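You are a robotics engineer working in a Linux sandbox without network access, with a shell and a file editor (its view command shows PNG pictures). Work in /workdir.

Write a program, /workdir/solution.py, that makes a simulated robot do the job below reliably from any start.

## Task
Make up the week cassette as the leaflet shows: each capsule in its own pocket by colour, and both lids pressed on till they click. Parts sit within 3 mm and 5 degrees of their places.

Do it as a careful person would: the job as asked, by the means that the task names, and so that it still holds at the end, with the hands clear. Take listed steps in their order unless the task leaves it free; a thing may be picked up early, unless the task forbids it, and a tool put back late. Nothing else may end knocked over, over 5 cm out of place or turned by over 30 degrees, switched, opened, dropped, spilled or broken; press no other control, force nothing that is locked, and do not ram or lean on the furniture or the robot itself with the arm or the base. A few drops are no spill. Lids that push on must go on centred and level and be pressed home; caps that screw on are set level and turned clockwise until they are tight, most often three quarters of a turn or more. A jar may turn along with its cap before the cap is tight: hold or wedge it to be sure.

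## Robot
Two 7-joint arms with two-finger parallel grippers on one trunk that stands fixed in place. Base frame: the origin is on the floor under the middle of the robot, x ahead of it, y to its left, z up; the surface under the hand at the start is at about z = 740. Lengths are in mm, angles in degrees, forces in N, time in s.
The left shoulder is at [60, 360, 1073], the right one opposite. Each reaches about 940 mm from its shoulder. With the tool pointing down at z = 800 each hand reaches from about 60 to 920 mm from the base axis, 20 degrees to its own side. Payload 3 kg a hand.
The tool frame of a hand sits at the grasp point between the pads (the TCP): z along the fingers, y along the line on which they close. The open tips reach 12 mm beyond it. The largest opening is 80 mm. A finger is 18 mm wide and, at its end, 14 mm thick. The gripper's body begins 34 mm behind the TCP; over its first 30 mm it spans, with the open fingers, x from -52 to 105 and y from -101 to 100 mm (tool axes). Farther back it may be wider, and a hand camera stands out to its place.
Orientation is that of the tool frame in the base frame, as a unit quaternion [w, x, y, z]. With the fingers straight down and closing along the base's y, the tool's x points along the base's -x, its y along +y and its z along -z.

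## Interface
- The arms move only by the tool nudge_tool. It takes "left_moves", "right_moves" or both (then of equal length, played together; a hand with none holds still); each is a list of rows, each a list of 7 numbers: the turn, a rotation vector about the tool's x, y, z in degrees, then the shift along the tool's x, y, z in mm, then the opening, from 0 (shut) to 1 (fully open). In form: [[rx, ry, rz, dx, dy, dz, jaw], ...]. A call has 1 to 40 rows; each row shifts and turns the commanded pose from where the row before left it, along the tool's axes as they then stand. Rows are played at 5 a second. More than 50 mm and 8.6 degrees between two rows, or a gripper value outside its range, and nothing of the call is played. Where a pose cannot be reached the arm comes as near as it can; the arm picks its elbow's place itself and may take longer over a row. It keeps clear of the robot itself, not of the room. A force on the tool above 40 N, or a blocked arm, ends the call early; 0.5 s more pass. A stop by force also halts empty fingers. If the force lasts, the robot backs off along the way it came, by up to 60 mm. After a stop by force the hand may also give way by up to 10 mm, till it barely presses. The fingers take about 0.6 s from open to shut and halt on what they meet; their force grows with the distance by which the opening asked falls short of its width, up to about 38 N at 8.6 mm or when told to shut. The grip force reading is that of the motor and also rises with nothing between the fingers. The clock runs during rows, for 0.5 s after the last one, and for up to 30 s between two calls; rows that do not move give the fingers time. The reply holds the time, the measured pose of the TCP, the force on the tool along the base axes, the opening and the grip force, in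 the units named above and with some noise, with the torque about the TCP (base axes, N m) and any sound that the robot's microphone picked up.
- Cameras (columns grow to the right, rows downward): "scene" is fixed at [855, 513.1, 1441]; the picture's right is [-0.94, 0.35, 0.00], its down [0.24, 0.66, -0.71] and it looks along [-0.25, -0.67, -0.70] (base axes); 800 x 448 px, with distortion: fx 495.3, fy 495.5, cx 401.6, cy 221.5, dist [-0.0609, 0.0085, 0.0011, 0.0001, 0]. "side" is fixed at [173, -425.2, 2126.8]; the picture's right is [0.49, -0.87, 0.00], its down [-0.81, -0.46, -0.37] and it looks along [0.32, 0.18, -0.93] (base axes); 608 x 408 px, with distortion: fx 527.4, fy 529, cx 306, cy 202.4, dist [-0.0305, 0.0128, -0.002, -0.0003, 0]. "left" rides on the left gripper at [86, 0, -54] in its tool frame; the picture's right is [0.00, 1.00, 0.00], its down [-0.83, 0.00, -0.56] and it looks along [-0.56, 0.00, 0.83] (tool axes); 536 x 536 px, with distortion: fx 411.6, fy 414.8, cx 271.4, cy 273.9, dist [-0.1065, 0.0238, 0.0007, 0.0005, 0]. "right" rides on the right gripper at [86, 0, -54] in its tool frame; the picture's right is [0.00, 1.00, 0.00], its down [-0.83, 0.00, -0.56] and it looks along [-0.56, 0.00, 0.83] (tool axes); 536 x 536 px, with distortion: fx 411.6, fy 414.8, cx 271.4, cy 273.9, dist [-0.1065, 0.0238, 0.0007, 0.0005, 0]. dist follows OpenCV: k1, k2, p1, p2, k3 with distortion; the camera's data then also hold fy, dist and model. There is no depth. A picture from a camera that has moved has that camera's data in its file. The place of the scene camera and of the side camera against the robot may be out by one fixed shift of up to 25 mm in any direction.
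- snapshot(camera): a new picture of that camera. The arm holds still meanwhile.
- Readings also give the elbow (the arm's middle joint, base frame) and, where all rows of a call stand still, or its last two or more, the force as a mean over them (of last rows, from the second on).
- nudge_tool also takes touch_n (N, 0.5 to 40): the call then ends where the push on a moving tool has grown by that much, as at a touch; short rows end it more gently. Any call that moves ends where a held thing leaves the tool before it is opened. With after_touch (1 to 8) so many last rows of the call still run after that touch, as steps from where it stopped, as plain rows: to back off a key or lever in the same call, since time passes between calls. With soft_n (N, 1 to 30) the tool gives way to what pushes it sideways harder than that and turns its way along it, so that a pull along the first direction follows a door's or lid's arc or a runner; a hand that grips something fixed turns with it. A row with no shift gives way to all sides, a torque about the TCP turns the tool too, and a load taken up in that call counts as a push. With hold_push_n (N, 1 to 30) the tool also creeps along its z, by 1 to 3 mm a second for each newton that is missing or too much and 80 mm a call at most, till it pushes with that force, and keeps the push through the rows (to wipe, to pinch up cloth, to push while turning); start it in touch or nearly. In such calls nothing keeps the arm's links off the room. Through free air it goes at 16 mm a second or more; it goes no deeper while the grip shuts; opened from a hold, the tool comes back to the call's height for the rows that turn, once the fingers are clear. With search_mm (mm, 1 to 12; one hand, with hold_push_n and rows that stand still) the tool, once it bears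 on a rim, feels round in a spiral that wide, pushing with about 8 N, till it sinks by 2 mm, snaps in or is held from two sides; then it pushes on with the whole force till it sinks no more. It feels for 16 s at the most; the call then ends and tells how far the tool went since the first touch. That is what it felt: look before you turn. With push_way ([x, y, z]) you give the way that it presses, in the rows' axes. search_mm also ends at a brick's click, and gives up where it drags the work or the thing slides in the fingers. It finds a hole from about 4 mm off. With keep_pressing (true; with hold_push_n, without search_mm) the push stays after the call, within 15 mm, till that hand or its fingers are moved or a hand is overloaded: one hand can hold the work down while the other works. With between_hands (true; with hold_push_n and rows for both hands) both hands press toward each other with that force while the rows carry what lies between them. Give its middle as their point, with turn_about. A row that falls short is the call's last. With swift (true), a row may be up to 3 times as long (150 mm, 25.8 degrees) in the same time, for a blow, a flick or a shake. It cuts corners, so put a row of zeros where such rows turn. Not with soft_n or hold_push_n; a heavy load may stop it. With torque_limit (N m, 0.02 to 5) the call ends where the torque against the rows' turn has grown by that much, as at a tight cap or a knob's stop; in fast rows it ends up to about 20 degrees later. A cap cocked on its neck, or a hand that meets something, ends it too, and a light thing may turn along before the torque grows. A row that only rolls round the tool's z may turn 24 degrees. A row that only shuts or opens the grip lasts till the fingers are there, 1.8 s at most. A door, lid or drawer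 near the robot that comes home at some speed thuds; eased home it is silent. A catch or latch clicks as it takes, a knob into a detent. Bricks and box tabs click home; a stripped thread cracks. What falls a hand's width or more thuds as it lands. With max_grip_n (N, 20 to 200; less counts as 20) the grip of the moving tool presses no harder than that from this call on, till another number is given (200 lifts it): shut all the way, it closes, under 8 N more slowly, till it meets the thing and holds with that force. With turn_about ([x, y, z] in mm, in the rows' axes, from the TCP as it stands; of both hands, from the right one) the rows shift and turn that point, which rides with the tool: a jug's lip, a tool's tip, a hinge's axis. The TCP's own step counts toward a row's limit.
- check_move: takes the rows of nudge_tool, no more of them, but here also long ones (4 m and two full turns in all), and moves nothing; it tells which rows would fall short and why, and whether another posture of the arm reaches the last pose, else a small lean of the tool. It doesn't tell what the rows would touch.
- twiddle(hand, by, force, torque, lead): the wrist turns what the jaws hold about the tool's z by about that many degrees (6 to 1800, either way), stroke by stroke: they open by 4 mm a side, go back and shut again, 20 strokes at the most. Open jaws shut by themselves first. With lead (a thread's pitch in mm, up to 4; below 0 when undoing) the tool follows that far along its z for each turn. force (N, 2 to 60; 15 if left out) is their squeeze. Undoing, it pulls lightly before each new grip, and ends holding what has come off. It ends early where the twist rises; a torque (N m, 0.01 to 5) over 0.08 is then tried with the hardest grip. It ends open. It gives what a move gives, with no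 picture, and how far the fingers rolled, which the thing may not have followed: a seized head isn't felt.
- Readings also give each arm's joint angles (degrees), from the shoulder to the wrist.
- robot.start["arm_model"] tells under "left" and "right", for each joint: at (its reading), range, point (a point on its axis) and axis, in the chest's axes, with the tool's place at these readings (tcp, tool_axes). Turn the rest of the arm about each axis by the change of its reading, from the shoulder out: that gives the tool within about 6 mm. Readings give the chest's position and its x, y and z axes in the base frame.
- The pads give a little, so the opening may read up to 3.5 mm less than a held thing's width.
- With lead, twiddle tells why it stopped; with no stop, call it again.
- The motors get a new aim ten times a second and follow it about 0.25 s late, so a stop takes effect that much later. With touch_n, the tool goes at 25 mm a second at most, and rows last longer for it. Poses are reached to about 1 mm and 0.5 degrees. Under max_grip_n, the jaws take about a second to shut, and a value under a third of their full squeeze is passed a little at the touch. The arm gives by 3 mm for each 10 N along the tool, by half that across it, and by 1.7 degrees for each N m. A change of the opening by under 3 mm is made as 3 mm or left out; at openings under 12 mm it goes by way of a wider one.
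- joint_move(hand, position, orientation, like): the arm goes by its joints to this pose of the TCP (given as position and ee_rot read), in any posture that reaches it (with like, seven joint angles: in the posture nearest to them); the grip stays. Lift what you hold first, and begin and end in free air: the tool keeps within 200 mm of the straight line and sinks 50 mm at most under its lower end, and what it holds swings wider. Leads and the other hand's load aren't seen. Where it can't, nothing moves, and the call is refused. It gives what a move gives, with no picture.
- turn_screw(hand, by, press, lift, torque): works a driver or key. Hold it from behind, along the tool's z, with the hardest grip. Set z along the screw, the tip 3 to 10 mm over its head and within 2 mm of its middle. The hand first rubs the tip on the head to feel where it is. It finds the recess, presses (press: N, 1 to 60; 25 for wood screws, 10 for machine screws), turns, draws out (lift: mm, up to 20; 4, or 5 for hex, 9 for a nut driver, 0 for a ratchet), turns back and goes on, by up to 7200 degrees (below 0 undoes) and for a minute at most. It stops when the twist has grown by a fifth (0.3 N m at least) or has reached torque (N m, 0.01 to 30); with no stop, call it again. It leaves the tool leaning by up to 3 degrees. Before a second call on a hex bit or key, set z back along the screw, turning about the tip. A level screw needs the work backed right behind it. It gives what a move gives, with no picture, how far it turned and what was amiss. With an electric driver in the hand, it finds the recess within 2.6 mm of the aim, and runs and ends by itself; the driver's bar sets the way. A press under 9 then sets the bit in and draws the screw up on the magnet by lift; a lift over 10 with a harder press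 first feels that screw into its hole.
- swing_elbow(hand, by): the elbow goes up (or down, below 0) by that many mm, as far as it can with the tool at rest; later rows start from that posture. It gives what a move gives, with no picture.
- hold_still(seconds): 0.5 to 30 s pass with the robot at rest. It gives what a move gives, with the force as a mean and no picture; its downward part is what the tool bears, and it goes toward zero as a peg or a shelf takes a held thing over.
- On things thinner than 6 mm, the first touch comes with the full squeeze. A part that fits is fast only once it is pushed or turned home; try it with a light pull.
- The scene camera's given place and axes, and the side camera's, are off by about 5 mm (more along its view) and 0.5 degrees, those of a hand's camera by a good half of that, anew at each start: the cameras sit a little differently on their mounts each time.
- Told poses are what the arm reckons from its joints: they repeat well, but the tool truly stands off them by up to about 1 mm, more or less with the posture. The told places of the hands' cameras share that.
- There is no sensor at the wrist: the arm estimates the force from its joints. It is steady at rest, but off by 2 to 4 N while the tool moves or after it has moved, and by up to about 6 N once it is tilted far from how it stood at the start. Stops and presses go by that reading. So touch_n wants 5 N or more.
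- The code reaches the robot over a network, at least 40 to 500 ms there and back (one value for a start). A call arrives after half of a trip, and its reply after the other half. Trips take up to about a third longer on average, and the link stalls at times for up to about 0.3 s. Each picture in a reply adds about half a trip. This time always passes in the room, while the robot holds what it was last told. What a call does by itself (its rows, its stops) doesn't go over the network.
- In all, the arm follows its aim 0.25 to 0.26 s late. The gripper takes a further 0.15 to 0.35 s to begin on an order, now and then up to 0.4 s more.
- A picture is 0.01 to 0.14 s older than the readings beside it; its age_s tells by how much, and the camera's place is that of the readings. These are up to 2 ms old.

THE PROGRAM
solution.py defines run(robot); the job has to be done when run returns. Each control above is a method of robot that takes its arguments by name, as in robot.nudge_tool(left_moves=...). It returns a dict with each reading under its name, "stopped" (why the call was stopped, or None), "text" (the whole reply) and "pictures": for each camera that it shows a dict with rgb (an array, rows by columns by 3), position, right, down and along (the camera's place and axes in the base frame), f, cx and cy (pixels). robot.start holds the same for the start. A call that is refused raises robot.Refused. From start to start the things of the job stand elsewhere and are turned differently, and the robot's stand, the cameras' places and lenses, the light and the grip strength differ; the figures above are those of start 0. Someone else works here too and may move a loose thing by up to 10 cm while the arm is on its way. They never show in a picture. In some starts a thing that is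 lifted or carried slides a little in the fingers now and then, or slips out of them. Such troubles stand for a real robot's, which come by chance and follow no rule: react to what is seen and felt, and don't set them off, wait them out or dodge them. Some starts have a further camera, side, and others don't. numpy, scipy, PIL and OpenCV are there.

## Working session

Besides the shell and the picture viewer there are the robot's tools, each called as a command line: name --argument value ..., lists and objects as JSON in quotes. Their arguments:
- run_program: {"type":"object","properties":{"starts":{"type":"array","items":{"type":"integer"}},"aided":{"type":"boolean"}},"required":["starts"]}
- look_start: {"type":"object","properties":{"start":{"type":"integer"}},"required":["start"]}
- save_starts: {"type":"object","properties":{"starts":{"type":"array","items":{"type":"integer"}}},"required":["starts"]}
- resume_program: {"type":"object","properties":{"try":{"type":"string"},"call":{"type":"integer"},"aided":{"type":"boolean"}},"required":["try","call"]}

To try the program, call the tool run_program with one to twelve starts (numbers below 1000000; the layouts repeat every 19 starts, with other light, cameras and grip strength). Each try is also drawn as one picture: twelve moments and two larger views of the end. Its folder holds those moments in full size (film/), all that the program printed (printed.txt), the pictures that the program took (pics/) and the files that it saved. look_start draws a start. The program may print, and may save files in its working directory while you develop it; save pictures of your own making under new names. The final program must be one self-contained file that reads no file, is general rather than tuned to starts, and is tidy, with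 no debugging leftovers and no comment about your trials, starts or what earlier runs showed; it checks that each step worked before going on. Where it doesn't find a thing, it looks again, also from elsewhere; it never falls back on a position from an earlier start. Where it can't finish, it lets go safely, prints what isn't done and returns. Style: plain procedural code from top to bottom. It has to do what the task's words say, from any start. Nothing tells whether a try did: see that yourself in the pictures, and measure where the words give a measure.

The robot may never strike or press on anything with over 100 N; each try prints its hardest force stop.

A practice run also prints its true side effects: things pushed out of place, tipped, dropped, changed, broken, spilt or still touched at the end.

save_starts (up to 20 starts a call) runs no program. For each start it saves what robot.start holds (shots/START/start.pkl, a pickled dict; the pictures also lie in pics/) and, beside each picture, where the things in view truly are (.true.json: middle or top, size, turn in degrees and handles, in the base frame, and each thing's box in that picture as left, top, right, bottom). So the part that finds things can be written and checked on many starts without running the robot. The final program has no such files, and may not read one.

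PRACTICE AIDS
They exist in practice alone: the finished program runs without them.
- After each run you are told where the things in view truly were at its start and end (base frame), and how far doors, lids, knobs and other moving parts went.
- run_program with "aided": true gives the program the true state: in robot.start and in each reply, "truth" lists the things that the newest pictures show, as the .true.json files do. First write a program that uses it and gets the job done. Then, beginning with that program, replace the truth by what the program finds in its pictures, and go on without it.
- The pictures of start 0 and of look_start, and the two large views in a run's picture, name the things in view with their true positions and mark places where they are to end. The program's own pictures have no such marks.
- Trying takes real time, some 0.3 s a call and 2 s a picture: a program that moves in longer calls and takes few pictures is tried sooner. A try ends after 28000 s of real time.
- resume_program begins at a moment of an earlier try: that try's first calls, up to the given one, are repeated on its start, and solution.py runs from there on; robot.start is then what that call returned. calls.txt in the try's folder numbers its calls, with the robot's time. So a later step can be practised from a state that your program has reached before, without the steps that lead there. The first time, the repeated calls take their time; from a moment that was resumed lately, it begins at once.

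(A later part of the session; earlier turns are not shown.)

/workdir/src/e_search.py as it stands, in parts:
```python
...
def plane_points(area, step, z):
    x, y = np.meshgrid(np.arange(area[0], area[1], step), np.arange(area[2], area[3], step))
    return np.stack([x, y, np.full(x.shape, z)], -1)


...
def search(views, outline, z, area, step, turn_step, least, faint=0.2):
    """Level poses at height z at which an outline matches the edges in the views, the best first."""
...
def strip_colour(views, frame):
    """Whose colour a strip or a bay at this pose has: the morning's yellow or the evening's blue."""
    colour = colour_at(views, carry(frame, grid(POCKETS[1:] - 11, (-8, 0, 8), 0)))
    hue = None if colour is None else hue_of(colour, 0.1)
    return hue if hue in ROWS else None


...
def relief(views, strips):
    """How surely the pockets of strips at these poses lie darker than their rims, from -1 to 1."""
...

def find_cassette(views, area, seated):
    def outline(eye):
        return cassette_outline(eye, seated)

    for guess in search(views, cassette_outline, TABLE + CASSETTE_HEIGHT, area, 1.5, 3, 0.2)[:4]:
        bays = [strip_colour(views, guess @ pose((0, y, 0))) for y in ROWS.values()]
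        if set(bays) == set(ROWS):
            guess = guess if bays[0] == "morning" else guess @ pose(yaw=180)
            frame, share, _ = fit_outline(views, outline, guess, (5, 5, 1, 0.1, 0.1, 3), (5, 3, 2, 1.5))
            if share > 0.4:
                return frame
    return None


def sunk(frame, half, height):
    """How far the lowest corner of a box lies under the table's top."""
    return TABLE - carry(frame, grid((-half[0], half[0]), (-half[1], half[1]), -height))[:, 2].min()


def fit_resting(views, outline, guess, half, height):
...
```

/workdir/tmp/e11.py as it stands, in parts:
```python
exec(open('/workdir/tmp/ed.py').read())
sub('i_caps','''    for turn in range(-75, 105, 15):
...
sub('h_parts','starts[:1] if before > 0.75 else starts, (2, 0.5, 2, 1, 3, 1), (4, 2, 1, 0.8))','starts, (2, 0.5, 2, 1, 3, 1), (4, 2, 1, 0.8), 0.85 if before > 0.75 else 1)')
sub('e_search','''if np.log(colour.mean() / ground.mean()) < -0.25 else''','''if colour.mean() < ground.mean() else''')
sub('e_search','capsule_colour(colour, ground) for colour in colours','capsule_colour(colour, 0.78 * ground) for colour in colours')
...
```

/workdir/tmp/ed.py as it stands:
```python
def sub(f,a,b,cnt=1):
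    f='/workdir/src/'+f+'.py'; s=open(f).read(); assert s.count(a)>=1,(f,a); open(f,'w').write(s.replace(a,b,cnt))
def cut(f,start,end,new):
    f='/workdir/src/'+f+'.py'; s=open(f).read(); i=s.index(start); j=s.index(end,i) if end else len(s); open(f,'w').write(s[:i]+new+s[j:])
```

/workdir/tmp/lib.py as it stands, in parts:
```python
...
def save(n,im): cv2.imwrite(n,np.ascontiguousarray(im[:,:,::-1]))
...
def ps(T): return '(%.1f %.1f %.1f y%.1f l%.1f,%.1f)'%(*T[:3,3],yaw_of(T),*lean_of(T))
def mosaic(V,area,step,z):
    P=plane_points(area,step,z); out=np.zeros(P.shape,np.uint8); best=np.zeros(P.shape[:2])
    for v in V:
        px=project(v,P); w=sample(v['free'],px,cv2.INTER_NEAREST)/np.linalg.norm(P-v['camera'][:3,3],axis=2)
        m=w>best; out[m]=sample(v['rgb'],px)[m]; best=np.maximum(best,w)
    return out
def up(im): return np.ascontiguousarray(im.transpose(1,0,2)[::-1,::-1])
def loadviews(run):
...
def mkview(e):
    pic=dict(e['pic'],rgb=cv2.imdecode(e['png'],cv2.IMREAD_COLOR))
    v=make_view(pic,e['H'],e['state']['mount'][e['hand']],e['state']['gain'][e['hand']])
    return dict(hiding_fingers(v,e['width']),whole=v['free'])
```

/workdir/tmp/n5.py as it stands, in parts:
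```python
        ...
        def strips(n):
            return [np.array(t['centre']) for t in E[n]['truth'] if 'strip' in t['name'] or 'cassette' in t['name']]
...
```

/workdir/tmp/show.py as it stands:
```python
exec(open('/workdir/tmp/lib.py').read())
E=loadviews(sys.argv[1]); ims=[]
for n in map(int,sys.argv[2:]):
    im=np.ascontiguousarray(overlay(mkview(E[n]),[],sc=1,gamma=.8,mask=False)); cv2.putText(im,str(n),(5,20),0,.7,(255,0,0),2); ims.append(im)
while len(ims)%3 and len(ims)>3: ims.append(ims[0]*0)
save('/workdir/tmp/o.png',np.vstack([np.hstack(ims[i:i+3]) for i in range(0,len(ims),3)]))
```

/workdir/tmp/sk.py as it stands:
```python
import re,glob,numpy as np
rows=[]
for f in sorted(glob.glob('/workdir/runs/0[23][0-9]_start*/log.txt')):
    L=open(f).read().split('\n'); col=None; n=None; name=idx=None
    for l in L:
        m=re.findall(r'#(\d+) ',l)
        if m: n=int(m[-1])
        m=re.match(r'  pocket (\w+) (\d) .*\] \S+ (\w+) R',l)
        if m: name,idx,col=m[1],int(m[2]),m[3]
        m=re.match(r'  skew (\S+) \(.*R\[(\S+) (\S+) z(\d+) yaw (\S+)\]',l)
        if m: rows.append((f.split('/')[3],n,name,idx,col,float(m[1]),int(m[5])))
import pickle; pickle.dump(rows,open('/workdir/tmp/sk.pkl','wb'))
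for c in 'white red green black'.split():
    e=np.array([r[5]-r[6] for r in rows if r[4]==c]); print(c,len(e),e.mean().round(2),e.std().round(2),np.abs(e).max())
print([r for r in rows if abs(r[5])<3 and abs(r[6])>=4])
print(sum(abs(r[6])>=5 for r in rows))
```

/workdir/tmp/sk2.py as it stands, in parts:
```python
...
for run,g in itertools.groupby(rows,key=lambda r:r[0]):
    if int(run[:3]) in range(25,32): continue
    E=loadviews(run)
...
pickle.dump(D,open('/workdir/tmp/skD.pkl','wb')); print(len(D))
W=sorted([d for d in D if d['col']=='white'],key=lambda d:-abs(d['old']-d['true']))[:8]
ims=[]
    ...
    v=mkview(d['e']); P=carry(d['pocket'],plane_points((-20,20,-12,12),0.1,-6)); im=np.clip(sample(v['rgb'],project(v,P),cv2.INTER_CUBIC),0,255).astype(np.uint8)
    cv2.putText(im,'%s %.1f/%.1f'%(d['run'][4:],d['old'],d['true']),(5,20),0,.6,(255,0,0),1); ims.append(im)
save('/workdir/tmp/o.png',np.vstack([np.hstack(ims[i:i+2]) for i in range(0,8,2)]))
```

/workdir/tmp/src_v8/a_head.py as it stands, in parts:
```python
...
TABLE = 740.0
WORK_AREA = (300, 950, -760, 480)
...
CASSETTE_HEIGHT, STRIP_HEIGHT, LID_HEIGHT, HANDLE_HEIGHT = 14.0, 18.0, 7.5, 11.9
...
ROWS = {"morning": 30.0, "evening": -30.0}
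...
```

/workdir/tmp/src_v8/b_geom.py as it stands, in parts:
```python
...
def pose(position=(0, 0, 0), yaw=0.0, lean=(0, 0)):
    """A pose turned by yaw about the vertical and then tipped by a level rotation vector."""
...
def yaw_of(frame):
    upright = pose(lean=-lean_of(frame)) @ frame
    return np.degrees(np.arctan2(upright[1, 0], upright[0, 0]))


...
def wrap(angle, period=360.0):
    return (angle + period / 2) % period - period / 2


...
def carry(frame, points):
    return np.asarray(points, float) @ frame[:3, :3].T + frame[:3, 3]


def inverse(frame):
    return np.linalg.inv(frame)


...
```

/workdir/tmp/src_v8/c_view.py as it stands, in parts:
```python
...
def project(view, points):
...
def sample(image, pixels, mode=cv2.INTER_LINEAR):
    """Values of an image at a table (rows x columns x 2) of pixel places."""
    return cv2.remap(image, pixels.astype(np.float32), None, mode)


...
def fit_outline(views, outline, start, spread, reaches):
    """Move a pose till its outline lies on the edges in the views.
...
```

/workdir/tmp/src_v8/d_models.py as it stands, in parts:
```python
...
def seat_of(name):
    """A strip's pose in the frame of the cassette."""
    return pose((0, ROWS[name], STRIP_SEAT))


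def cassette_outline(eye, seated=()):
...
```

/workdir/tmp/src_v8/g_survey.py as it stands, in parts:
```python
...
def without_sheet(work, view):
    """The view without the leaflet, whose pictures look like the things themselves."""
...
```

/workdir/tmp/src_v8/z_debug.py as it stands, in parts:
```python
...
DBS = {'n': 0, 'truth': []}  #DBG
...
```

```bash
cd /workdir && sed -n '218,225p' runs/035_start74/log.txt | cut -c1-130; python3 tmp/sk.py >/dev/null; sed -i 's/range(25,32)/(*range(25,32),33,34)/' tmp/sk2.py; cat > tmp/sk2b.py <<'EOF'
exec(open('/workdir/tmp/sk2.py').read().split("W=sorted")[0])
W=[d for d in D if d['col']=='white' and d['run'].startswith('035')]
W=sorted(W,key=lambda d:-abs(d['old']-d['true']))[:6]
ims=[]
for d in W:
    v=mkview(d['e']); P=carry(d['pocket'],plane_points((-20,20,-12,12),0.1,-6)); im=np.clip(sample(v['rgb'],project(v,P),cv2.INTER_CUBIC),0,255).astype(np.uint8)
    cv2.putText(im,'%s %.1f/%.1f'%(d['run'][4:],d['old'],d['true']),(5,20),0,.6,(255,0,0),1); ims.append(im); print(d['run'],d['n'],carry(inverse(d['pocket']),v['camera'][:3,3]))
save('/workdir/tmp/o.png',np.vstack([np.hstack(ims[i:i+2]) for i in range(0,6,2)]))
EOF
python3 tmp/sk2b.py
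```

```text
   #140    #141 capsule right white (669.3 52.7 749.2 y159.1 l1.4,3.6) 1.0 T[669 53 749 y-20 t16] 
  grasp (0.0 0.0 8.6 y-0.0 l-0.0,0.0) open 18.4 depth 3.8
  held (0.8 0.7 -8.2 y0.2 l0.1,0.2) 8.9
   #142 cassette (789.0 -133.8 754.7 y-178.0 l0.1,0.1) 0.97 0.53 pol 0.99 first 1.96 T[788 -133 747 y-179 t0]
  in hand (0.8 0.1 -8.3 y0.5 l0.1,-0.1) 1.0
   #143 cassette (789.0 -133.7 754.7 y-178.0 l0.0,0.2) 0.92 0.63 pol 1.0 first 1.92 T[788 -133 747 y-179 t0]
  pocket evening 1 [ 0.01  0.   -0.03] 0.29 white R[-0.2 -0.9 z758 yaw 6]
  skew 1.0 (-0.5 0.0 -6.0 y0.0 l0.0,-0.0) R[-0.2 -0.9 z758 yaw 6]
610
035_start74 143 [115.89   0.57  92.32]
035_start75 87 [51.66  0.45 95.92]
035_start71 78 [-48.89   1.45  93.56]
035_start76 64 [49.11 -1.15 97.72]
035_start72 79 [-71.6    1.01 109.92]
035_start75 88 [50.87 -0.12 97.32]
```

View /workdir/tmp/o.png

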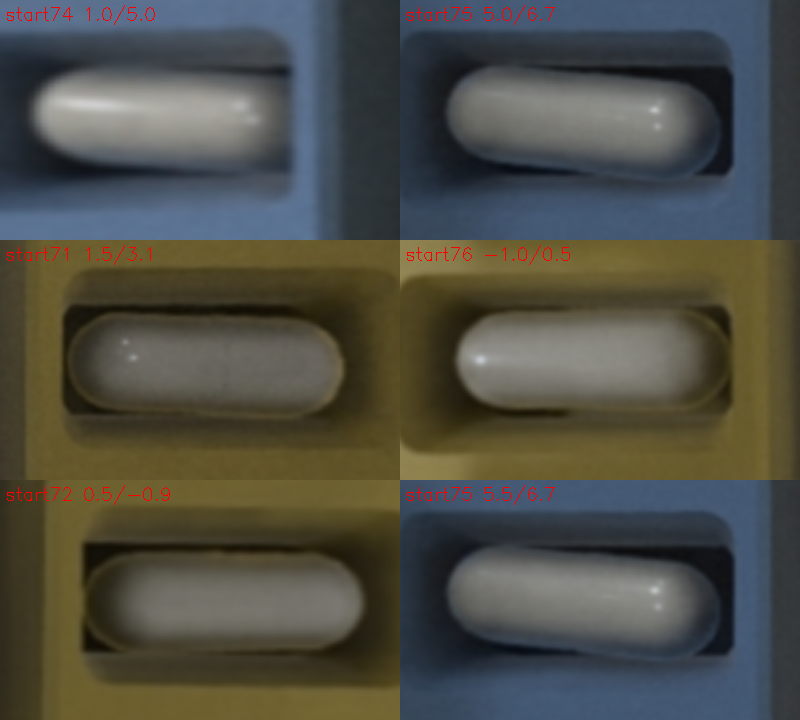

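```bash
cd /workdir && cat > tmp/t74.py <<'EOF'
exec(open('/workdir/tmp/lib.py').read())
def LOG(*a,**k): pass
E=loadviews('035_start74'); w=E[215]['state']
V=[without_sheet(w,mkview(E[n])) for n in range(207,216)]
seated=w['seated']; outline=lambda eye:cassette_outline(eye,seated)
G=search(V,cassette_outline,TABLE+CASSETTE_HEIGHT,WORK_AREA,1.5,3,0.2)[:6]
for g in G+[w['cassette']]:
    bays=[strip_colour(V,g@pose((0,y,0))) for y in ROWS.values()]
    g2=g if bays[0]=='morning' else g@pose(yaw=180)
    f,s,sh=fit_outline(V,outline,g2,(5,5,1,.1,.1,3),(5,3,2,1.5)); print(ps(g),bays,ps(f),round(s,2),round(sh,2),round(relief(V,[f@seat_of(n) for n in seated]),2))
save('/workdir/tmp/o.png',up(mosaic(V,(620,940,-260,0),.4,764)))
EOF
python3 tmp/t74.py; cat runs/0{23,24,32,35}_start*/log.txt | grep -E "#[0-9]+ part " | awk '{for(i=1;i<=NF;i++) if($i ~ /^T\[/ || i==NF){print $(i-1); break}}' | sort -n | awk '$1<0.86' | uniq -c | tr '\n' ' '
```

```text
(789.0 -133.0 754.0 y0.0 l0.0,0.0) ['evening', None] (789.7 -133.2 755.0 y-178.9 l-0.1,-0.1) 0.77 0.23 0.9
(802.5 -133.0 754.0 y0.0 l0.0,0.0) [None, None] (804.1 -132.9 755.0 y-178.9 l-0.0,-0.0) 0.57 0.2 -0.13
(775.5 -133.0 754.0 y0.0 l0.0,0.0) ['evening', 'morning'] (773.2 -133.5 754.9 y-178.9 l-0.1,-0.1) 0.56 0.26 -0.1
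(789.0 -74.5 754.0 y0.0 l0.0,0.0) [None, 'evening'] (788.1 -73.6 755.5 y-178.9 l-0.0,-0.0) 0.39 0.22 0.56
(732.0 -134.5 754.0 y3.0 l0.0,0.0) ['evening', None] (729.2 -134.4 754.9 y-178.9 l-0.0,-0.1) 0.41 0.32 -0.07
(861.0 -133.0 754.0 y0.0 l0.0,0.0) ['evening', None] (861.2 -131.8 755.1 y-178.9 l0.0,0.0) 0.66 0.08 -0.03
(789.4 -133.2 754.6 y-179.0 l0.0,0.0) ['morning', 'evening'] (789.7 -133.2 755.0 y-178.9 l-0.1,-0.1) 0.77 0.23 0.9
      1 -0.24       1 0.31       1 0.44       1 0.51       3 0.52       2 0.57       1 0.72       2 0.81       1 0.83       5 0.85 
```

View /workdir/tmp/o.png

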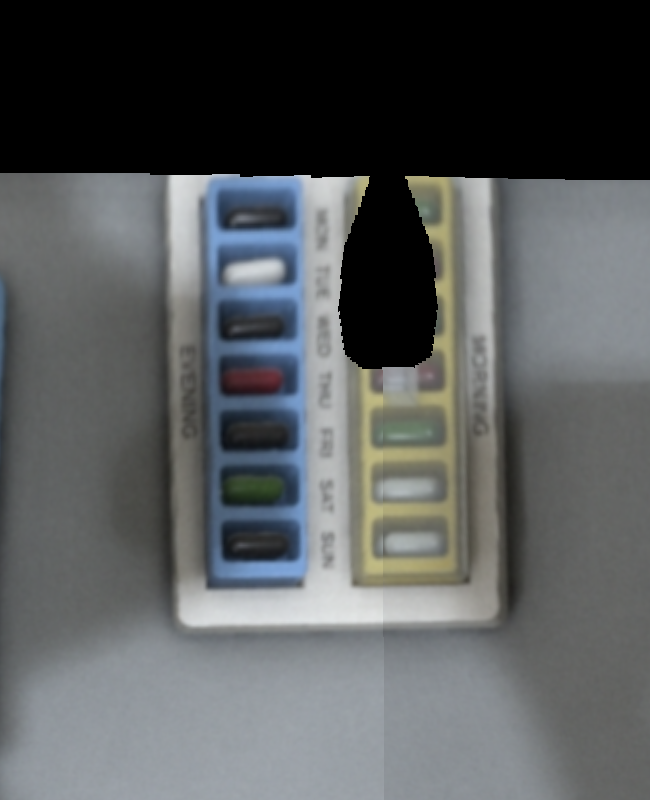

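```bash
cd /workdir && python3 - <<'EOF'
exec(open('/workdir/tmp/ed.py').read())
cut('e_search','def find_cassette(','def sunk(','''def find_cassette(views, area, seated):
    """The cassette's pose, told from its outline, the colours of its bays and the pockets of the seated strips."""
    def outline(eye):
        return cassette_outline(eye, seated)

    best = (1.2 if seated else 0.8, None)
    for guess in search(views, cassette_outline, TABLE + CASSETTE_HEIGHT, area, 1.5, 3, 0.2)[:4]:
        for start in (guess, guess @ pose(yaw=180)):
            bays = [strip_colour(views, start @ pose((0, y, 0))) for y in ROWS.values()]
            matches = sum(bay == name for bay, name in zip(bays, ROWS))
            if matches and matches + bays.count(None) == len(ROWS):
                frame, share, _ = fit_outline(views, outline, start, (5, 5, 1, 0.1, 0.1, 3), (5, 3, 2, 1.5))
                merit = share + 0.2 * matches + relief(views, [frame @ seat_of(name) for name in seated])
                DBS.setdefault('cm', []).append((round(merit, 2), frame))  #DBG
                best = max(best, (merit, frame), key=merit_of)
    return best[1]


''')
EOF
cat > tmp/sv.py <<'EOF'
exec(open('/workdir/tmp/lib.py').read())
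import re
def LOG(*a,**k): pass
def surveys(run):
    s=open(f'/workdir/runs/{run}/log.txt').read(); out=[]
    for m in re.finditer(r'^parts ',s,re.M):
        ns=[int(x) for x in re.findall(r'#(\d+) ',s[:m.start()])]
        out.append(list(range(1,10)) if not out else ns[-9:])
    return out,ns
def sviews(E,ns):
    w=dict(E[ns[-1]]['state']); 
    if w['sheet'] is None: w['sheet']=next(e['state']['sheet'] for e in E.values() if e['state']['sheet'] is not None)
    return w,[without_sheet(w,mkview(E[n])) for n in ns]
EOF
cat > tmp/t75.py <<'EOF'
exec(open('/workdir/tmp/sv.py').read())
from multiprocessing import Pool
def job(run):
    E=loadviews(run); out=[]
    for ns in surveys(run)[0]:
        w,V=sviews(E,ns); DBS['cm']=[]
        f=find_cassette(V,WORK_AREA,w['seated']); t=[t for n in ns for t in E[n]['truth'] if 'cassette' in t['name']][-1]
        err=lambda f:max(np.linalg.norm(f[:2,3]-t['centre'][:2]),abs(wrap(yaw_of(f)-t['yaw'])))
        right=max([m for m,g in DBS['cm'] if err(g)<5],default=0); wrong=max([m for m,g in DBS['cm'] if err(g)>=5],default=0)
        out.append((run,ns[-1],len(w['seated']),len(w['closed']),None if f is None else round(err(f),1),right,wrong))
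    return out
runs=[os.path.basename(d) for d in sorted(glob.glob('/workdir/runs/03[25]_start*')+glob.glob('/workdir/runs/02[034]_start*'))]
with Pool(os.cpu_count()) as p: R=sum(p.map(job,runs,1),[])
print(len(R),'bad',[r for r in R if r[4] is None or r[4]>4])
for s in (0,1):
    X=[r for r in R if bool(r[2])==s]; print('seated',s,'lowest right',sorted(r[5] for r in X)[:6],'highest wrong',sorted(r[6] for r in X)[-6:],'least margin',sorted(round(r[5]-r[6],2) for r in X)[:4])
EOF
nproc; time OMP_NUM_THREADS=1 python3 tmp/t75.py | sed 's/np.float64//g'
```

```text
2
174 bad []
seated 0 lowest right [(1.07), (1.09), (1.11), (1.12), (1.13), (1.13)] highest wrong [(1.18), (1.18), (1.18), (1.19), (1.21), (1.22)] least margin [(0.08), (0.09), (0.09), (0.09)]
seated 1 lowest right [(1.85), (1.87), (1.88), (1.9), (1.92), (1.95)] highest wrong [(1.87), (1.87), (1.89), (1.89), (1.9), (1.93)] least margin [(0.1), (0.28), (0.31), (0.31)]
real	5m51.670s
user	11m19.884s
sys	0m5.621s
```

```bash
cd /workdir && grep -hE "#[0-9]+ part " runs/0{23,24,32,35}_start*/log.txt /dev/null -H | awk '{for(i=1;i<=NF;i++) if($i ~ /^T\[/ || i==NF){if($(i-1)<0.8)print; break}}' | cut -c6-150; for s in 71 73; do sed -n '/=== lids/,$p' runs/035_start$s/log.txt | grep -B4 MISHAP | grep -vE "^capsules|^stopped|^parts|skew|cassette \(|off goal" | cut -c1-200; done; python3 tmp/show.py 035_start75 118 167 142 143
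```

```text
023_start44/log.txt:   #18 part (673.3 -463.2 764.9 y76.4 l-0.9,-0.7) 0.52 T[646 -468 753 y-107 t0]
024_start55/log.txt:   #117 part (761.4 -109.8 753.0 y2.5 l2.2,1.9) 0.57 T[713 -111 755 y-178 t0]
024_start55/log.txt:   #118 part (754.2 -110.7 760.0 y1.8 l2.8,-0.2) 0.57 T[713 -111 755 y-178 t0]
032_start63/log.txt:   #13 part (462.9 -433.3 760.1 y79.9 l-1.0,-0.8) 0.51 T[453 -349 749 y-100 t0]
035_start71/log.txt:   #186 part (787.2 -75.6 780.9 y148.1 l13.1,-5.5) -0.24 T[775 -65 755 y148 t0]
035_start75/log.txt:   #118 part (811.2 -513.3 775.8 y92.1 l1.9,10.0) 0.31 T[637 -270 755 y149 t0]
035_start75/log.txt:   #143 part (752.4 -507.5 749.0 y91.4 l1.0,-0.5) 0.72 T[637 -270 755 y149 t0]
035_start75/log.txt:   #167 part (815.4 -507.5 764.5 y93.4 l7.0,12.4) 0.52 T[637 -270 755 y149 t0]
035_start75/log.txt:   #217 part (813.0 -508.4 767.8 y-86.7 l3.3,15.1) 0.44 T[638 -270 755 y149 t0]
035_start75/log.txt:   #241 part (814.2 -507.1 764.3 y94.5 l5.6,14.7) 0.52 T[638 -270 755 y149 t0]
grasp (0.0 -0.3 0.6 y0.1 l0.2,-0.1)
   #144 held (0.3 0.0 -15.5 y0.0 l0.0,0.1) 1.0 (-1.2 -0.3 -14.9 y-0.2 l-0.1,-0.2) 0.96
FAKE SLIP lid (784.3 -143.4 805.3 y147.4 l0.1,-0.0) 0.0
SET ASIDE (540.0 -120.0 747.5 y0.0 l0.0,0.0)
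MISHAP
--
   #176 held (0.2 0.0 -15.2 y0.0 l0.0,-0.0) 0.96 (-0.1 -0.1 -15.0 y-0.1 l-0.2,-0.1) 0.96
SET ASIDE (540.0 -120.0 747.5 y0.0 l0.0,0.0)
MISHAP
   #177    #178    #179    #180    #181    #182    #183    #184    #185 lids 0.92(738.3 -350.3 751.3 y96.0 l-0.6,5.3) 0.71(786.2 -77.1 771.2 y148.1 l-5.5,4.1) 0.70(608.8 -29.1 757.9 y-1.2 l-9.3,-5.5)
   #186 part (787.2 -75.6 780.9 y148.1 l13.1,-5.5) -0.24 T[775 -65 755 y148 t0]
MISHAP
grasp (0.7 0.1 1.3 y0.0 l-0.0,0.3)
   #108 held (0.1 0.0 -16.2 y0.0 l0.0,-0.3) 0.42 (-0.8 -0.0 -16.2 y-0.2 l0.7,5.1) 0.9
FAKE SLIP lid (603.2 -173.0 802.9 y82.4 l5.1,-1.2) 0.0
SET ASIDE (470.0 -120.0 747.5 y0.0 l0.0,0.0)
MISHAP
--
   #141 held (0.6 0.0 -15.3 y0.0 l0.0,0.0) 0.91 (0.4 -0.2 -14.7 y-0.7 l-0.3,-3.0) 0.84
   #142 held (0.6 0.0 -15.3 y0.0 l0.0,0.0) 0.99 (0.5 -0.2 -14.7 y0.1 l-0.2,-0.3) 0.99
FAKE SLIP lid (669.0 -137.1 805.8 y82.5 l0.3,0.2) 0.0
SET ASIDE (470.0 -120.0 747.5 y0.0 l0.0,0.0)
MISHAP
--
settle 0.61 0.3
grasp (0.2 -0.5 4.2 y0.0 l0.2,-0.2)
width 24.2
MISHAP
```

View /workdir/tmp/o.png

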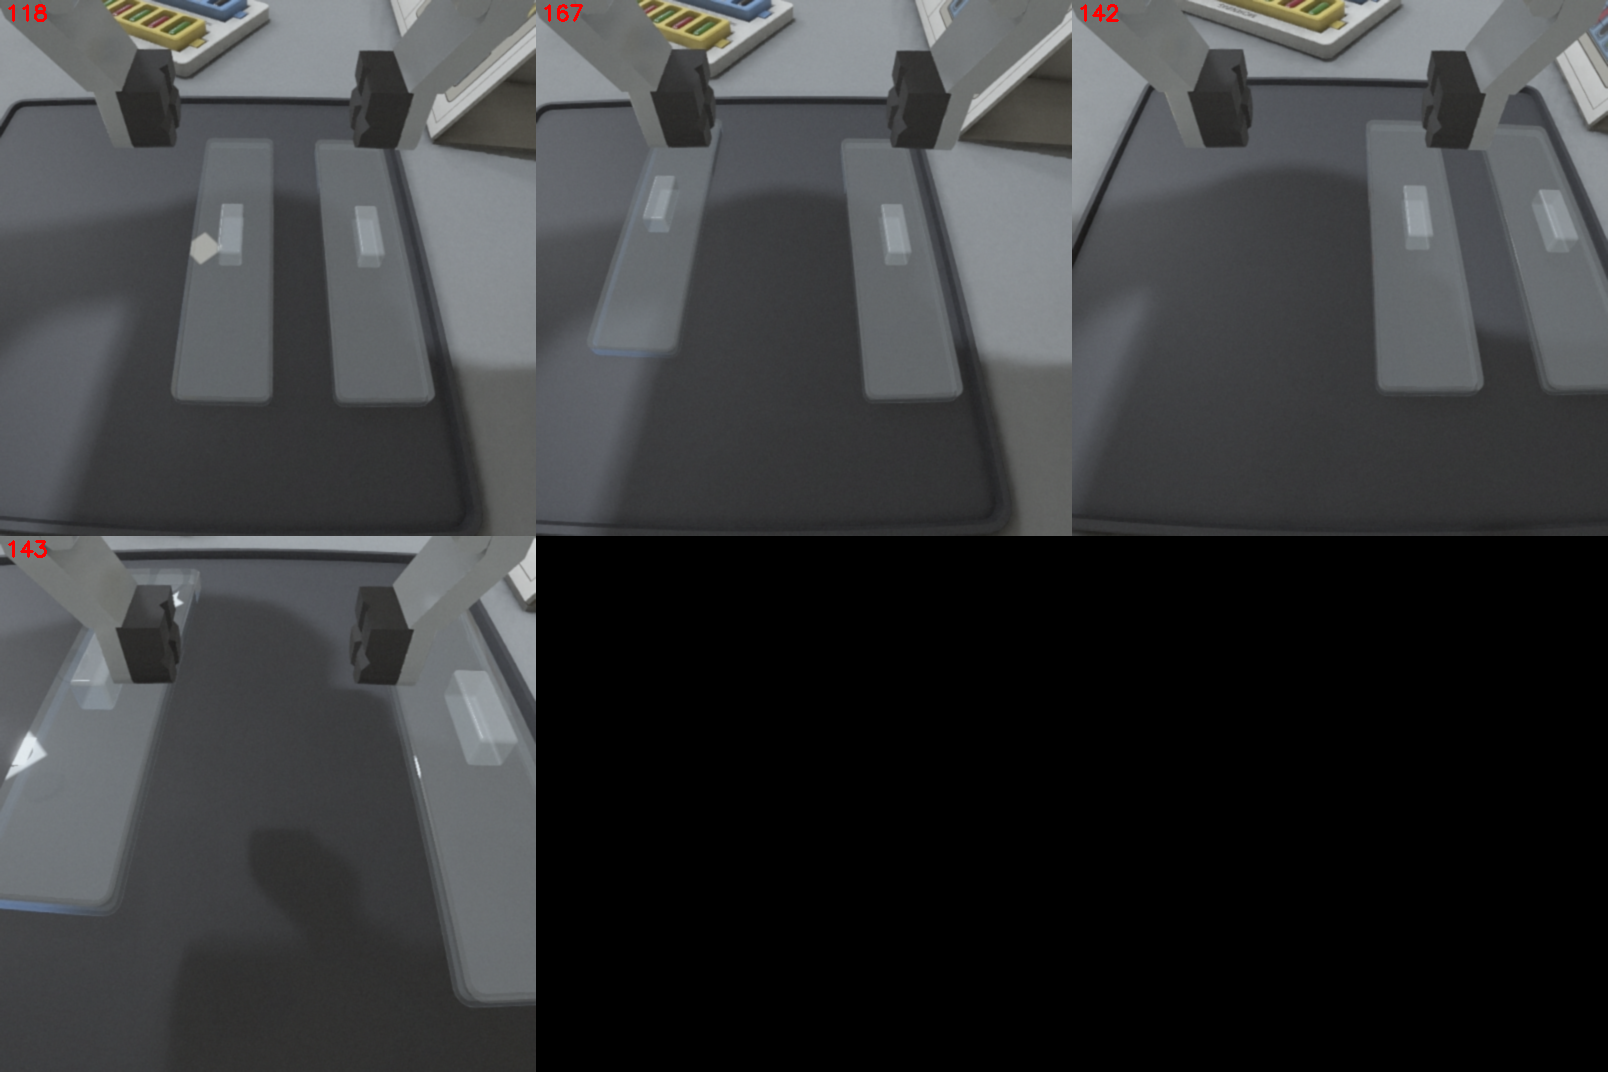

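```bash
cd /workdir && ls && wc -l src/*.py && cat tmp/build.py && cat tmp/ed.py && cat tmp/lib.py
```

```text
pics
runs
shots
solution.py
src
start0
tmp
   39 src/a_head.py
   63 src/b_geom.py
  146 src/c_view.py
  112 src/d_models.py
  353 src/e_search.py
  185 src/f_arms.py
  186 src/g_survey.py
  335 src/h_parts.py
  366 src/i_caps.py
   52 src/j_run.py
   47 src/z_debug.py
 1884 total
import sys,glob
debug='debug' in sys.argv
out=[a for a in sys.argv[1:] if a.endswith('.py')]
txt=''.join(open(f).read() for f in sorted(glob.glob('/workdir/src/*.py')))
if not debug: txt=''.join(l for l in txt.splitlines(True) if not l.rstrip().endswith('#DBG'))
for a in sys.argv[1:]:
    if a.startswith('slips='): txt+='SLIPS.update(dict(%s))\n'%a[6:]
while '\n\n\n\n' in txt: txt=txt.replace('\n\n\n\n','\n\n\n')
open(out[0] if out else '/workdir/solution.py','w').write(txt.rstrip()+'\n')
def sub(f,a,b,cnt=1):
    f='/workdir/src/'+f+'.py'; s=open(f).read(); assert s.count(a)>=1,(f,a); open(f,'w').write(s.replace(a,b,cnt))
def cut(f,start,end,new):
    f='/workdir/src/'+f+'.py'; s=open(f).read(); i=s.index(start); j=s.index(end,i) if end else len(s); open(f,'w').write(s[:i]+new+s[j:])
import glob,pickle,json,os,sys,time
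for _f in sorted(glob.glob('/workdir/src/*.py')): exec(compile(open(_f).read(),_f,'exec'))
np.set_printoptions(suppress=True,precision=2,linewidth=170)
def save(n,im): cv2.imwrite(n,np.ascontiguousarray(im[:,:,::-1]))
def told_tool(r,h):
    q=r[h+'_ee_rot']; T=pose(r[h+'_position']); T[:3,:3]=Rotation.from_quat([*q[1:],q[0]]).as_matrix(); return T@TOOL_AXES
def loadlog(n):
    return pickle.load(open(f'/workdir/runs/00{5 if n<10 else 6}_start{n}/log.pkl','rb'))
RUNS=[n for n in range(19) if n!=14]
def meanpose(Ts):
    T=pose(np.mean([t[:3,3] for t in Ts],0)); T[:3,:3]=Rotation.from_matrix([t[:3,:3] for t in Ts]).mean().as_matrix(); return T
def loadpic(f):
    p=json.load(open(f[:-4]+'.json')); p={k:(np.array(v) if isinstance(v,list) else v) for k,v in p.items()}; p['rgb']=cv2.imread(f)[:,:,::-1].copy(); return p
def overlay(view,items,sc=2,gamma=.7,mask=True):
    im=(255*(view["rgb"]/260.)**gamma).astype(np.uint8)
    if mask: im[view['free']==0,2]=200
    im=cv2.resize(im,None,fx=sc,fy=sc,interpolation=cv2.INTER_CUBIC)
    for P,col in items:
        for uv in project(view,P): cv2.circle(im,tuple(int(round(v*16)) for v in (uv+.5)*sc-.5),16,col,-1,cv2.LINE_AA,4)
    return im[::-1,::-1]
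def opts(view,outline,T): return carry(T,outline(carry(inverse(T),view['camera'][:3,3]))[:,:3])
SC=[]
def logviews(n,tags=('survey',)):
    G=loadlog(n); M=pickle.load(open('/workdir/tmp/mounts.pkl','rb')); V=[]
    gain={h:find_gain([e['pic'] for e in G['log'] if e['tag']=='survey' and e['hand']==h],M[n,h][1],80) for h in SIDES}
    for e in G['log']:
        if e['tag'] in tags:
            told,mount=M[n,e['hand']]; V.append(hiding_fingers(make_view(e['pic'],camera_pose(e['pic'])@inverse(told),mount,gain[e['hand']]),e['r'][e['hand']+'_width']))
    T={}
    for e in [G['start']]+G['log']:
        for t in e['truth']: T[t['name'],tuple(t['centre'])]=t
    return V,list(T.values())
def ps(T): return '(%.1f %.1f %.1f y%.1f l%.1f,%.1f)'%(*T[:3,3],yaw_of(T),*lean_of(T))
def mosaic(V,area,step,z):
    P=plane_points(area,step,z); out=np.zeros(P.shape,np.uint8); best=np.zeros(P.shape[:2])
    for v in V:
        px=project(v,P); w=sample(v['free'],px,cv2.INTER_NEAREST)/np.linalg.norm(P-v['camera'][:3,3],axis=2)
        m=w>best; out[m]=sample(v['rgb'],px)[m]; best=np.maximum(best,w)
    return out
def up(im): return np.ascontiguousarray(im.transpose(1,0,2)[::-1,::-1])
def loadviews(run):
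    out={}
    f=open(sorted(glob.glob(f'/workdir/runs/{run}*/views.pkl')+glob.glob(f'/workdir/runs/{run}/views.pkl'),key=len)[0],'rb')
    while True:
        try: e=pickle.load(f)
        except EOFError: break
        out[e['n']]=e
    if 'gain' not in out[1]['state']:
        g={}
        for h in SIDES:
            es=[e for e in out.values() if e['hand']==h][:3]
            if es: g[h]=find_gain([dict(e['pic'],rgb=cv2.imdecode(e['png'],cv2.IMREAD_COLOR)) for e in es],es[0]['state']['mount'][h],es[0]['width']) if es[0]['width']>70 else np.ones(3)
        for e in out.values(): e['state']['gain']=g
    return out
def mkview(e):
    pic=dict(e['pic'],rgb=cv2.imdecode(e['png'],cv2.IMREAD_COLOR))
    v=make_view(pic,e['H'],e['state']['mount'][e['hand']],e['state']['gain'][e['hand']])
    return dict(hiding_fingers(v,e['width']),whole=v['free'])
```

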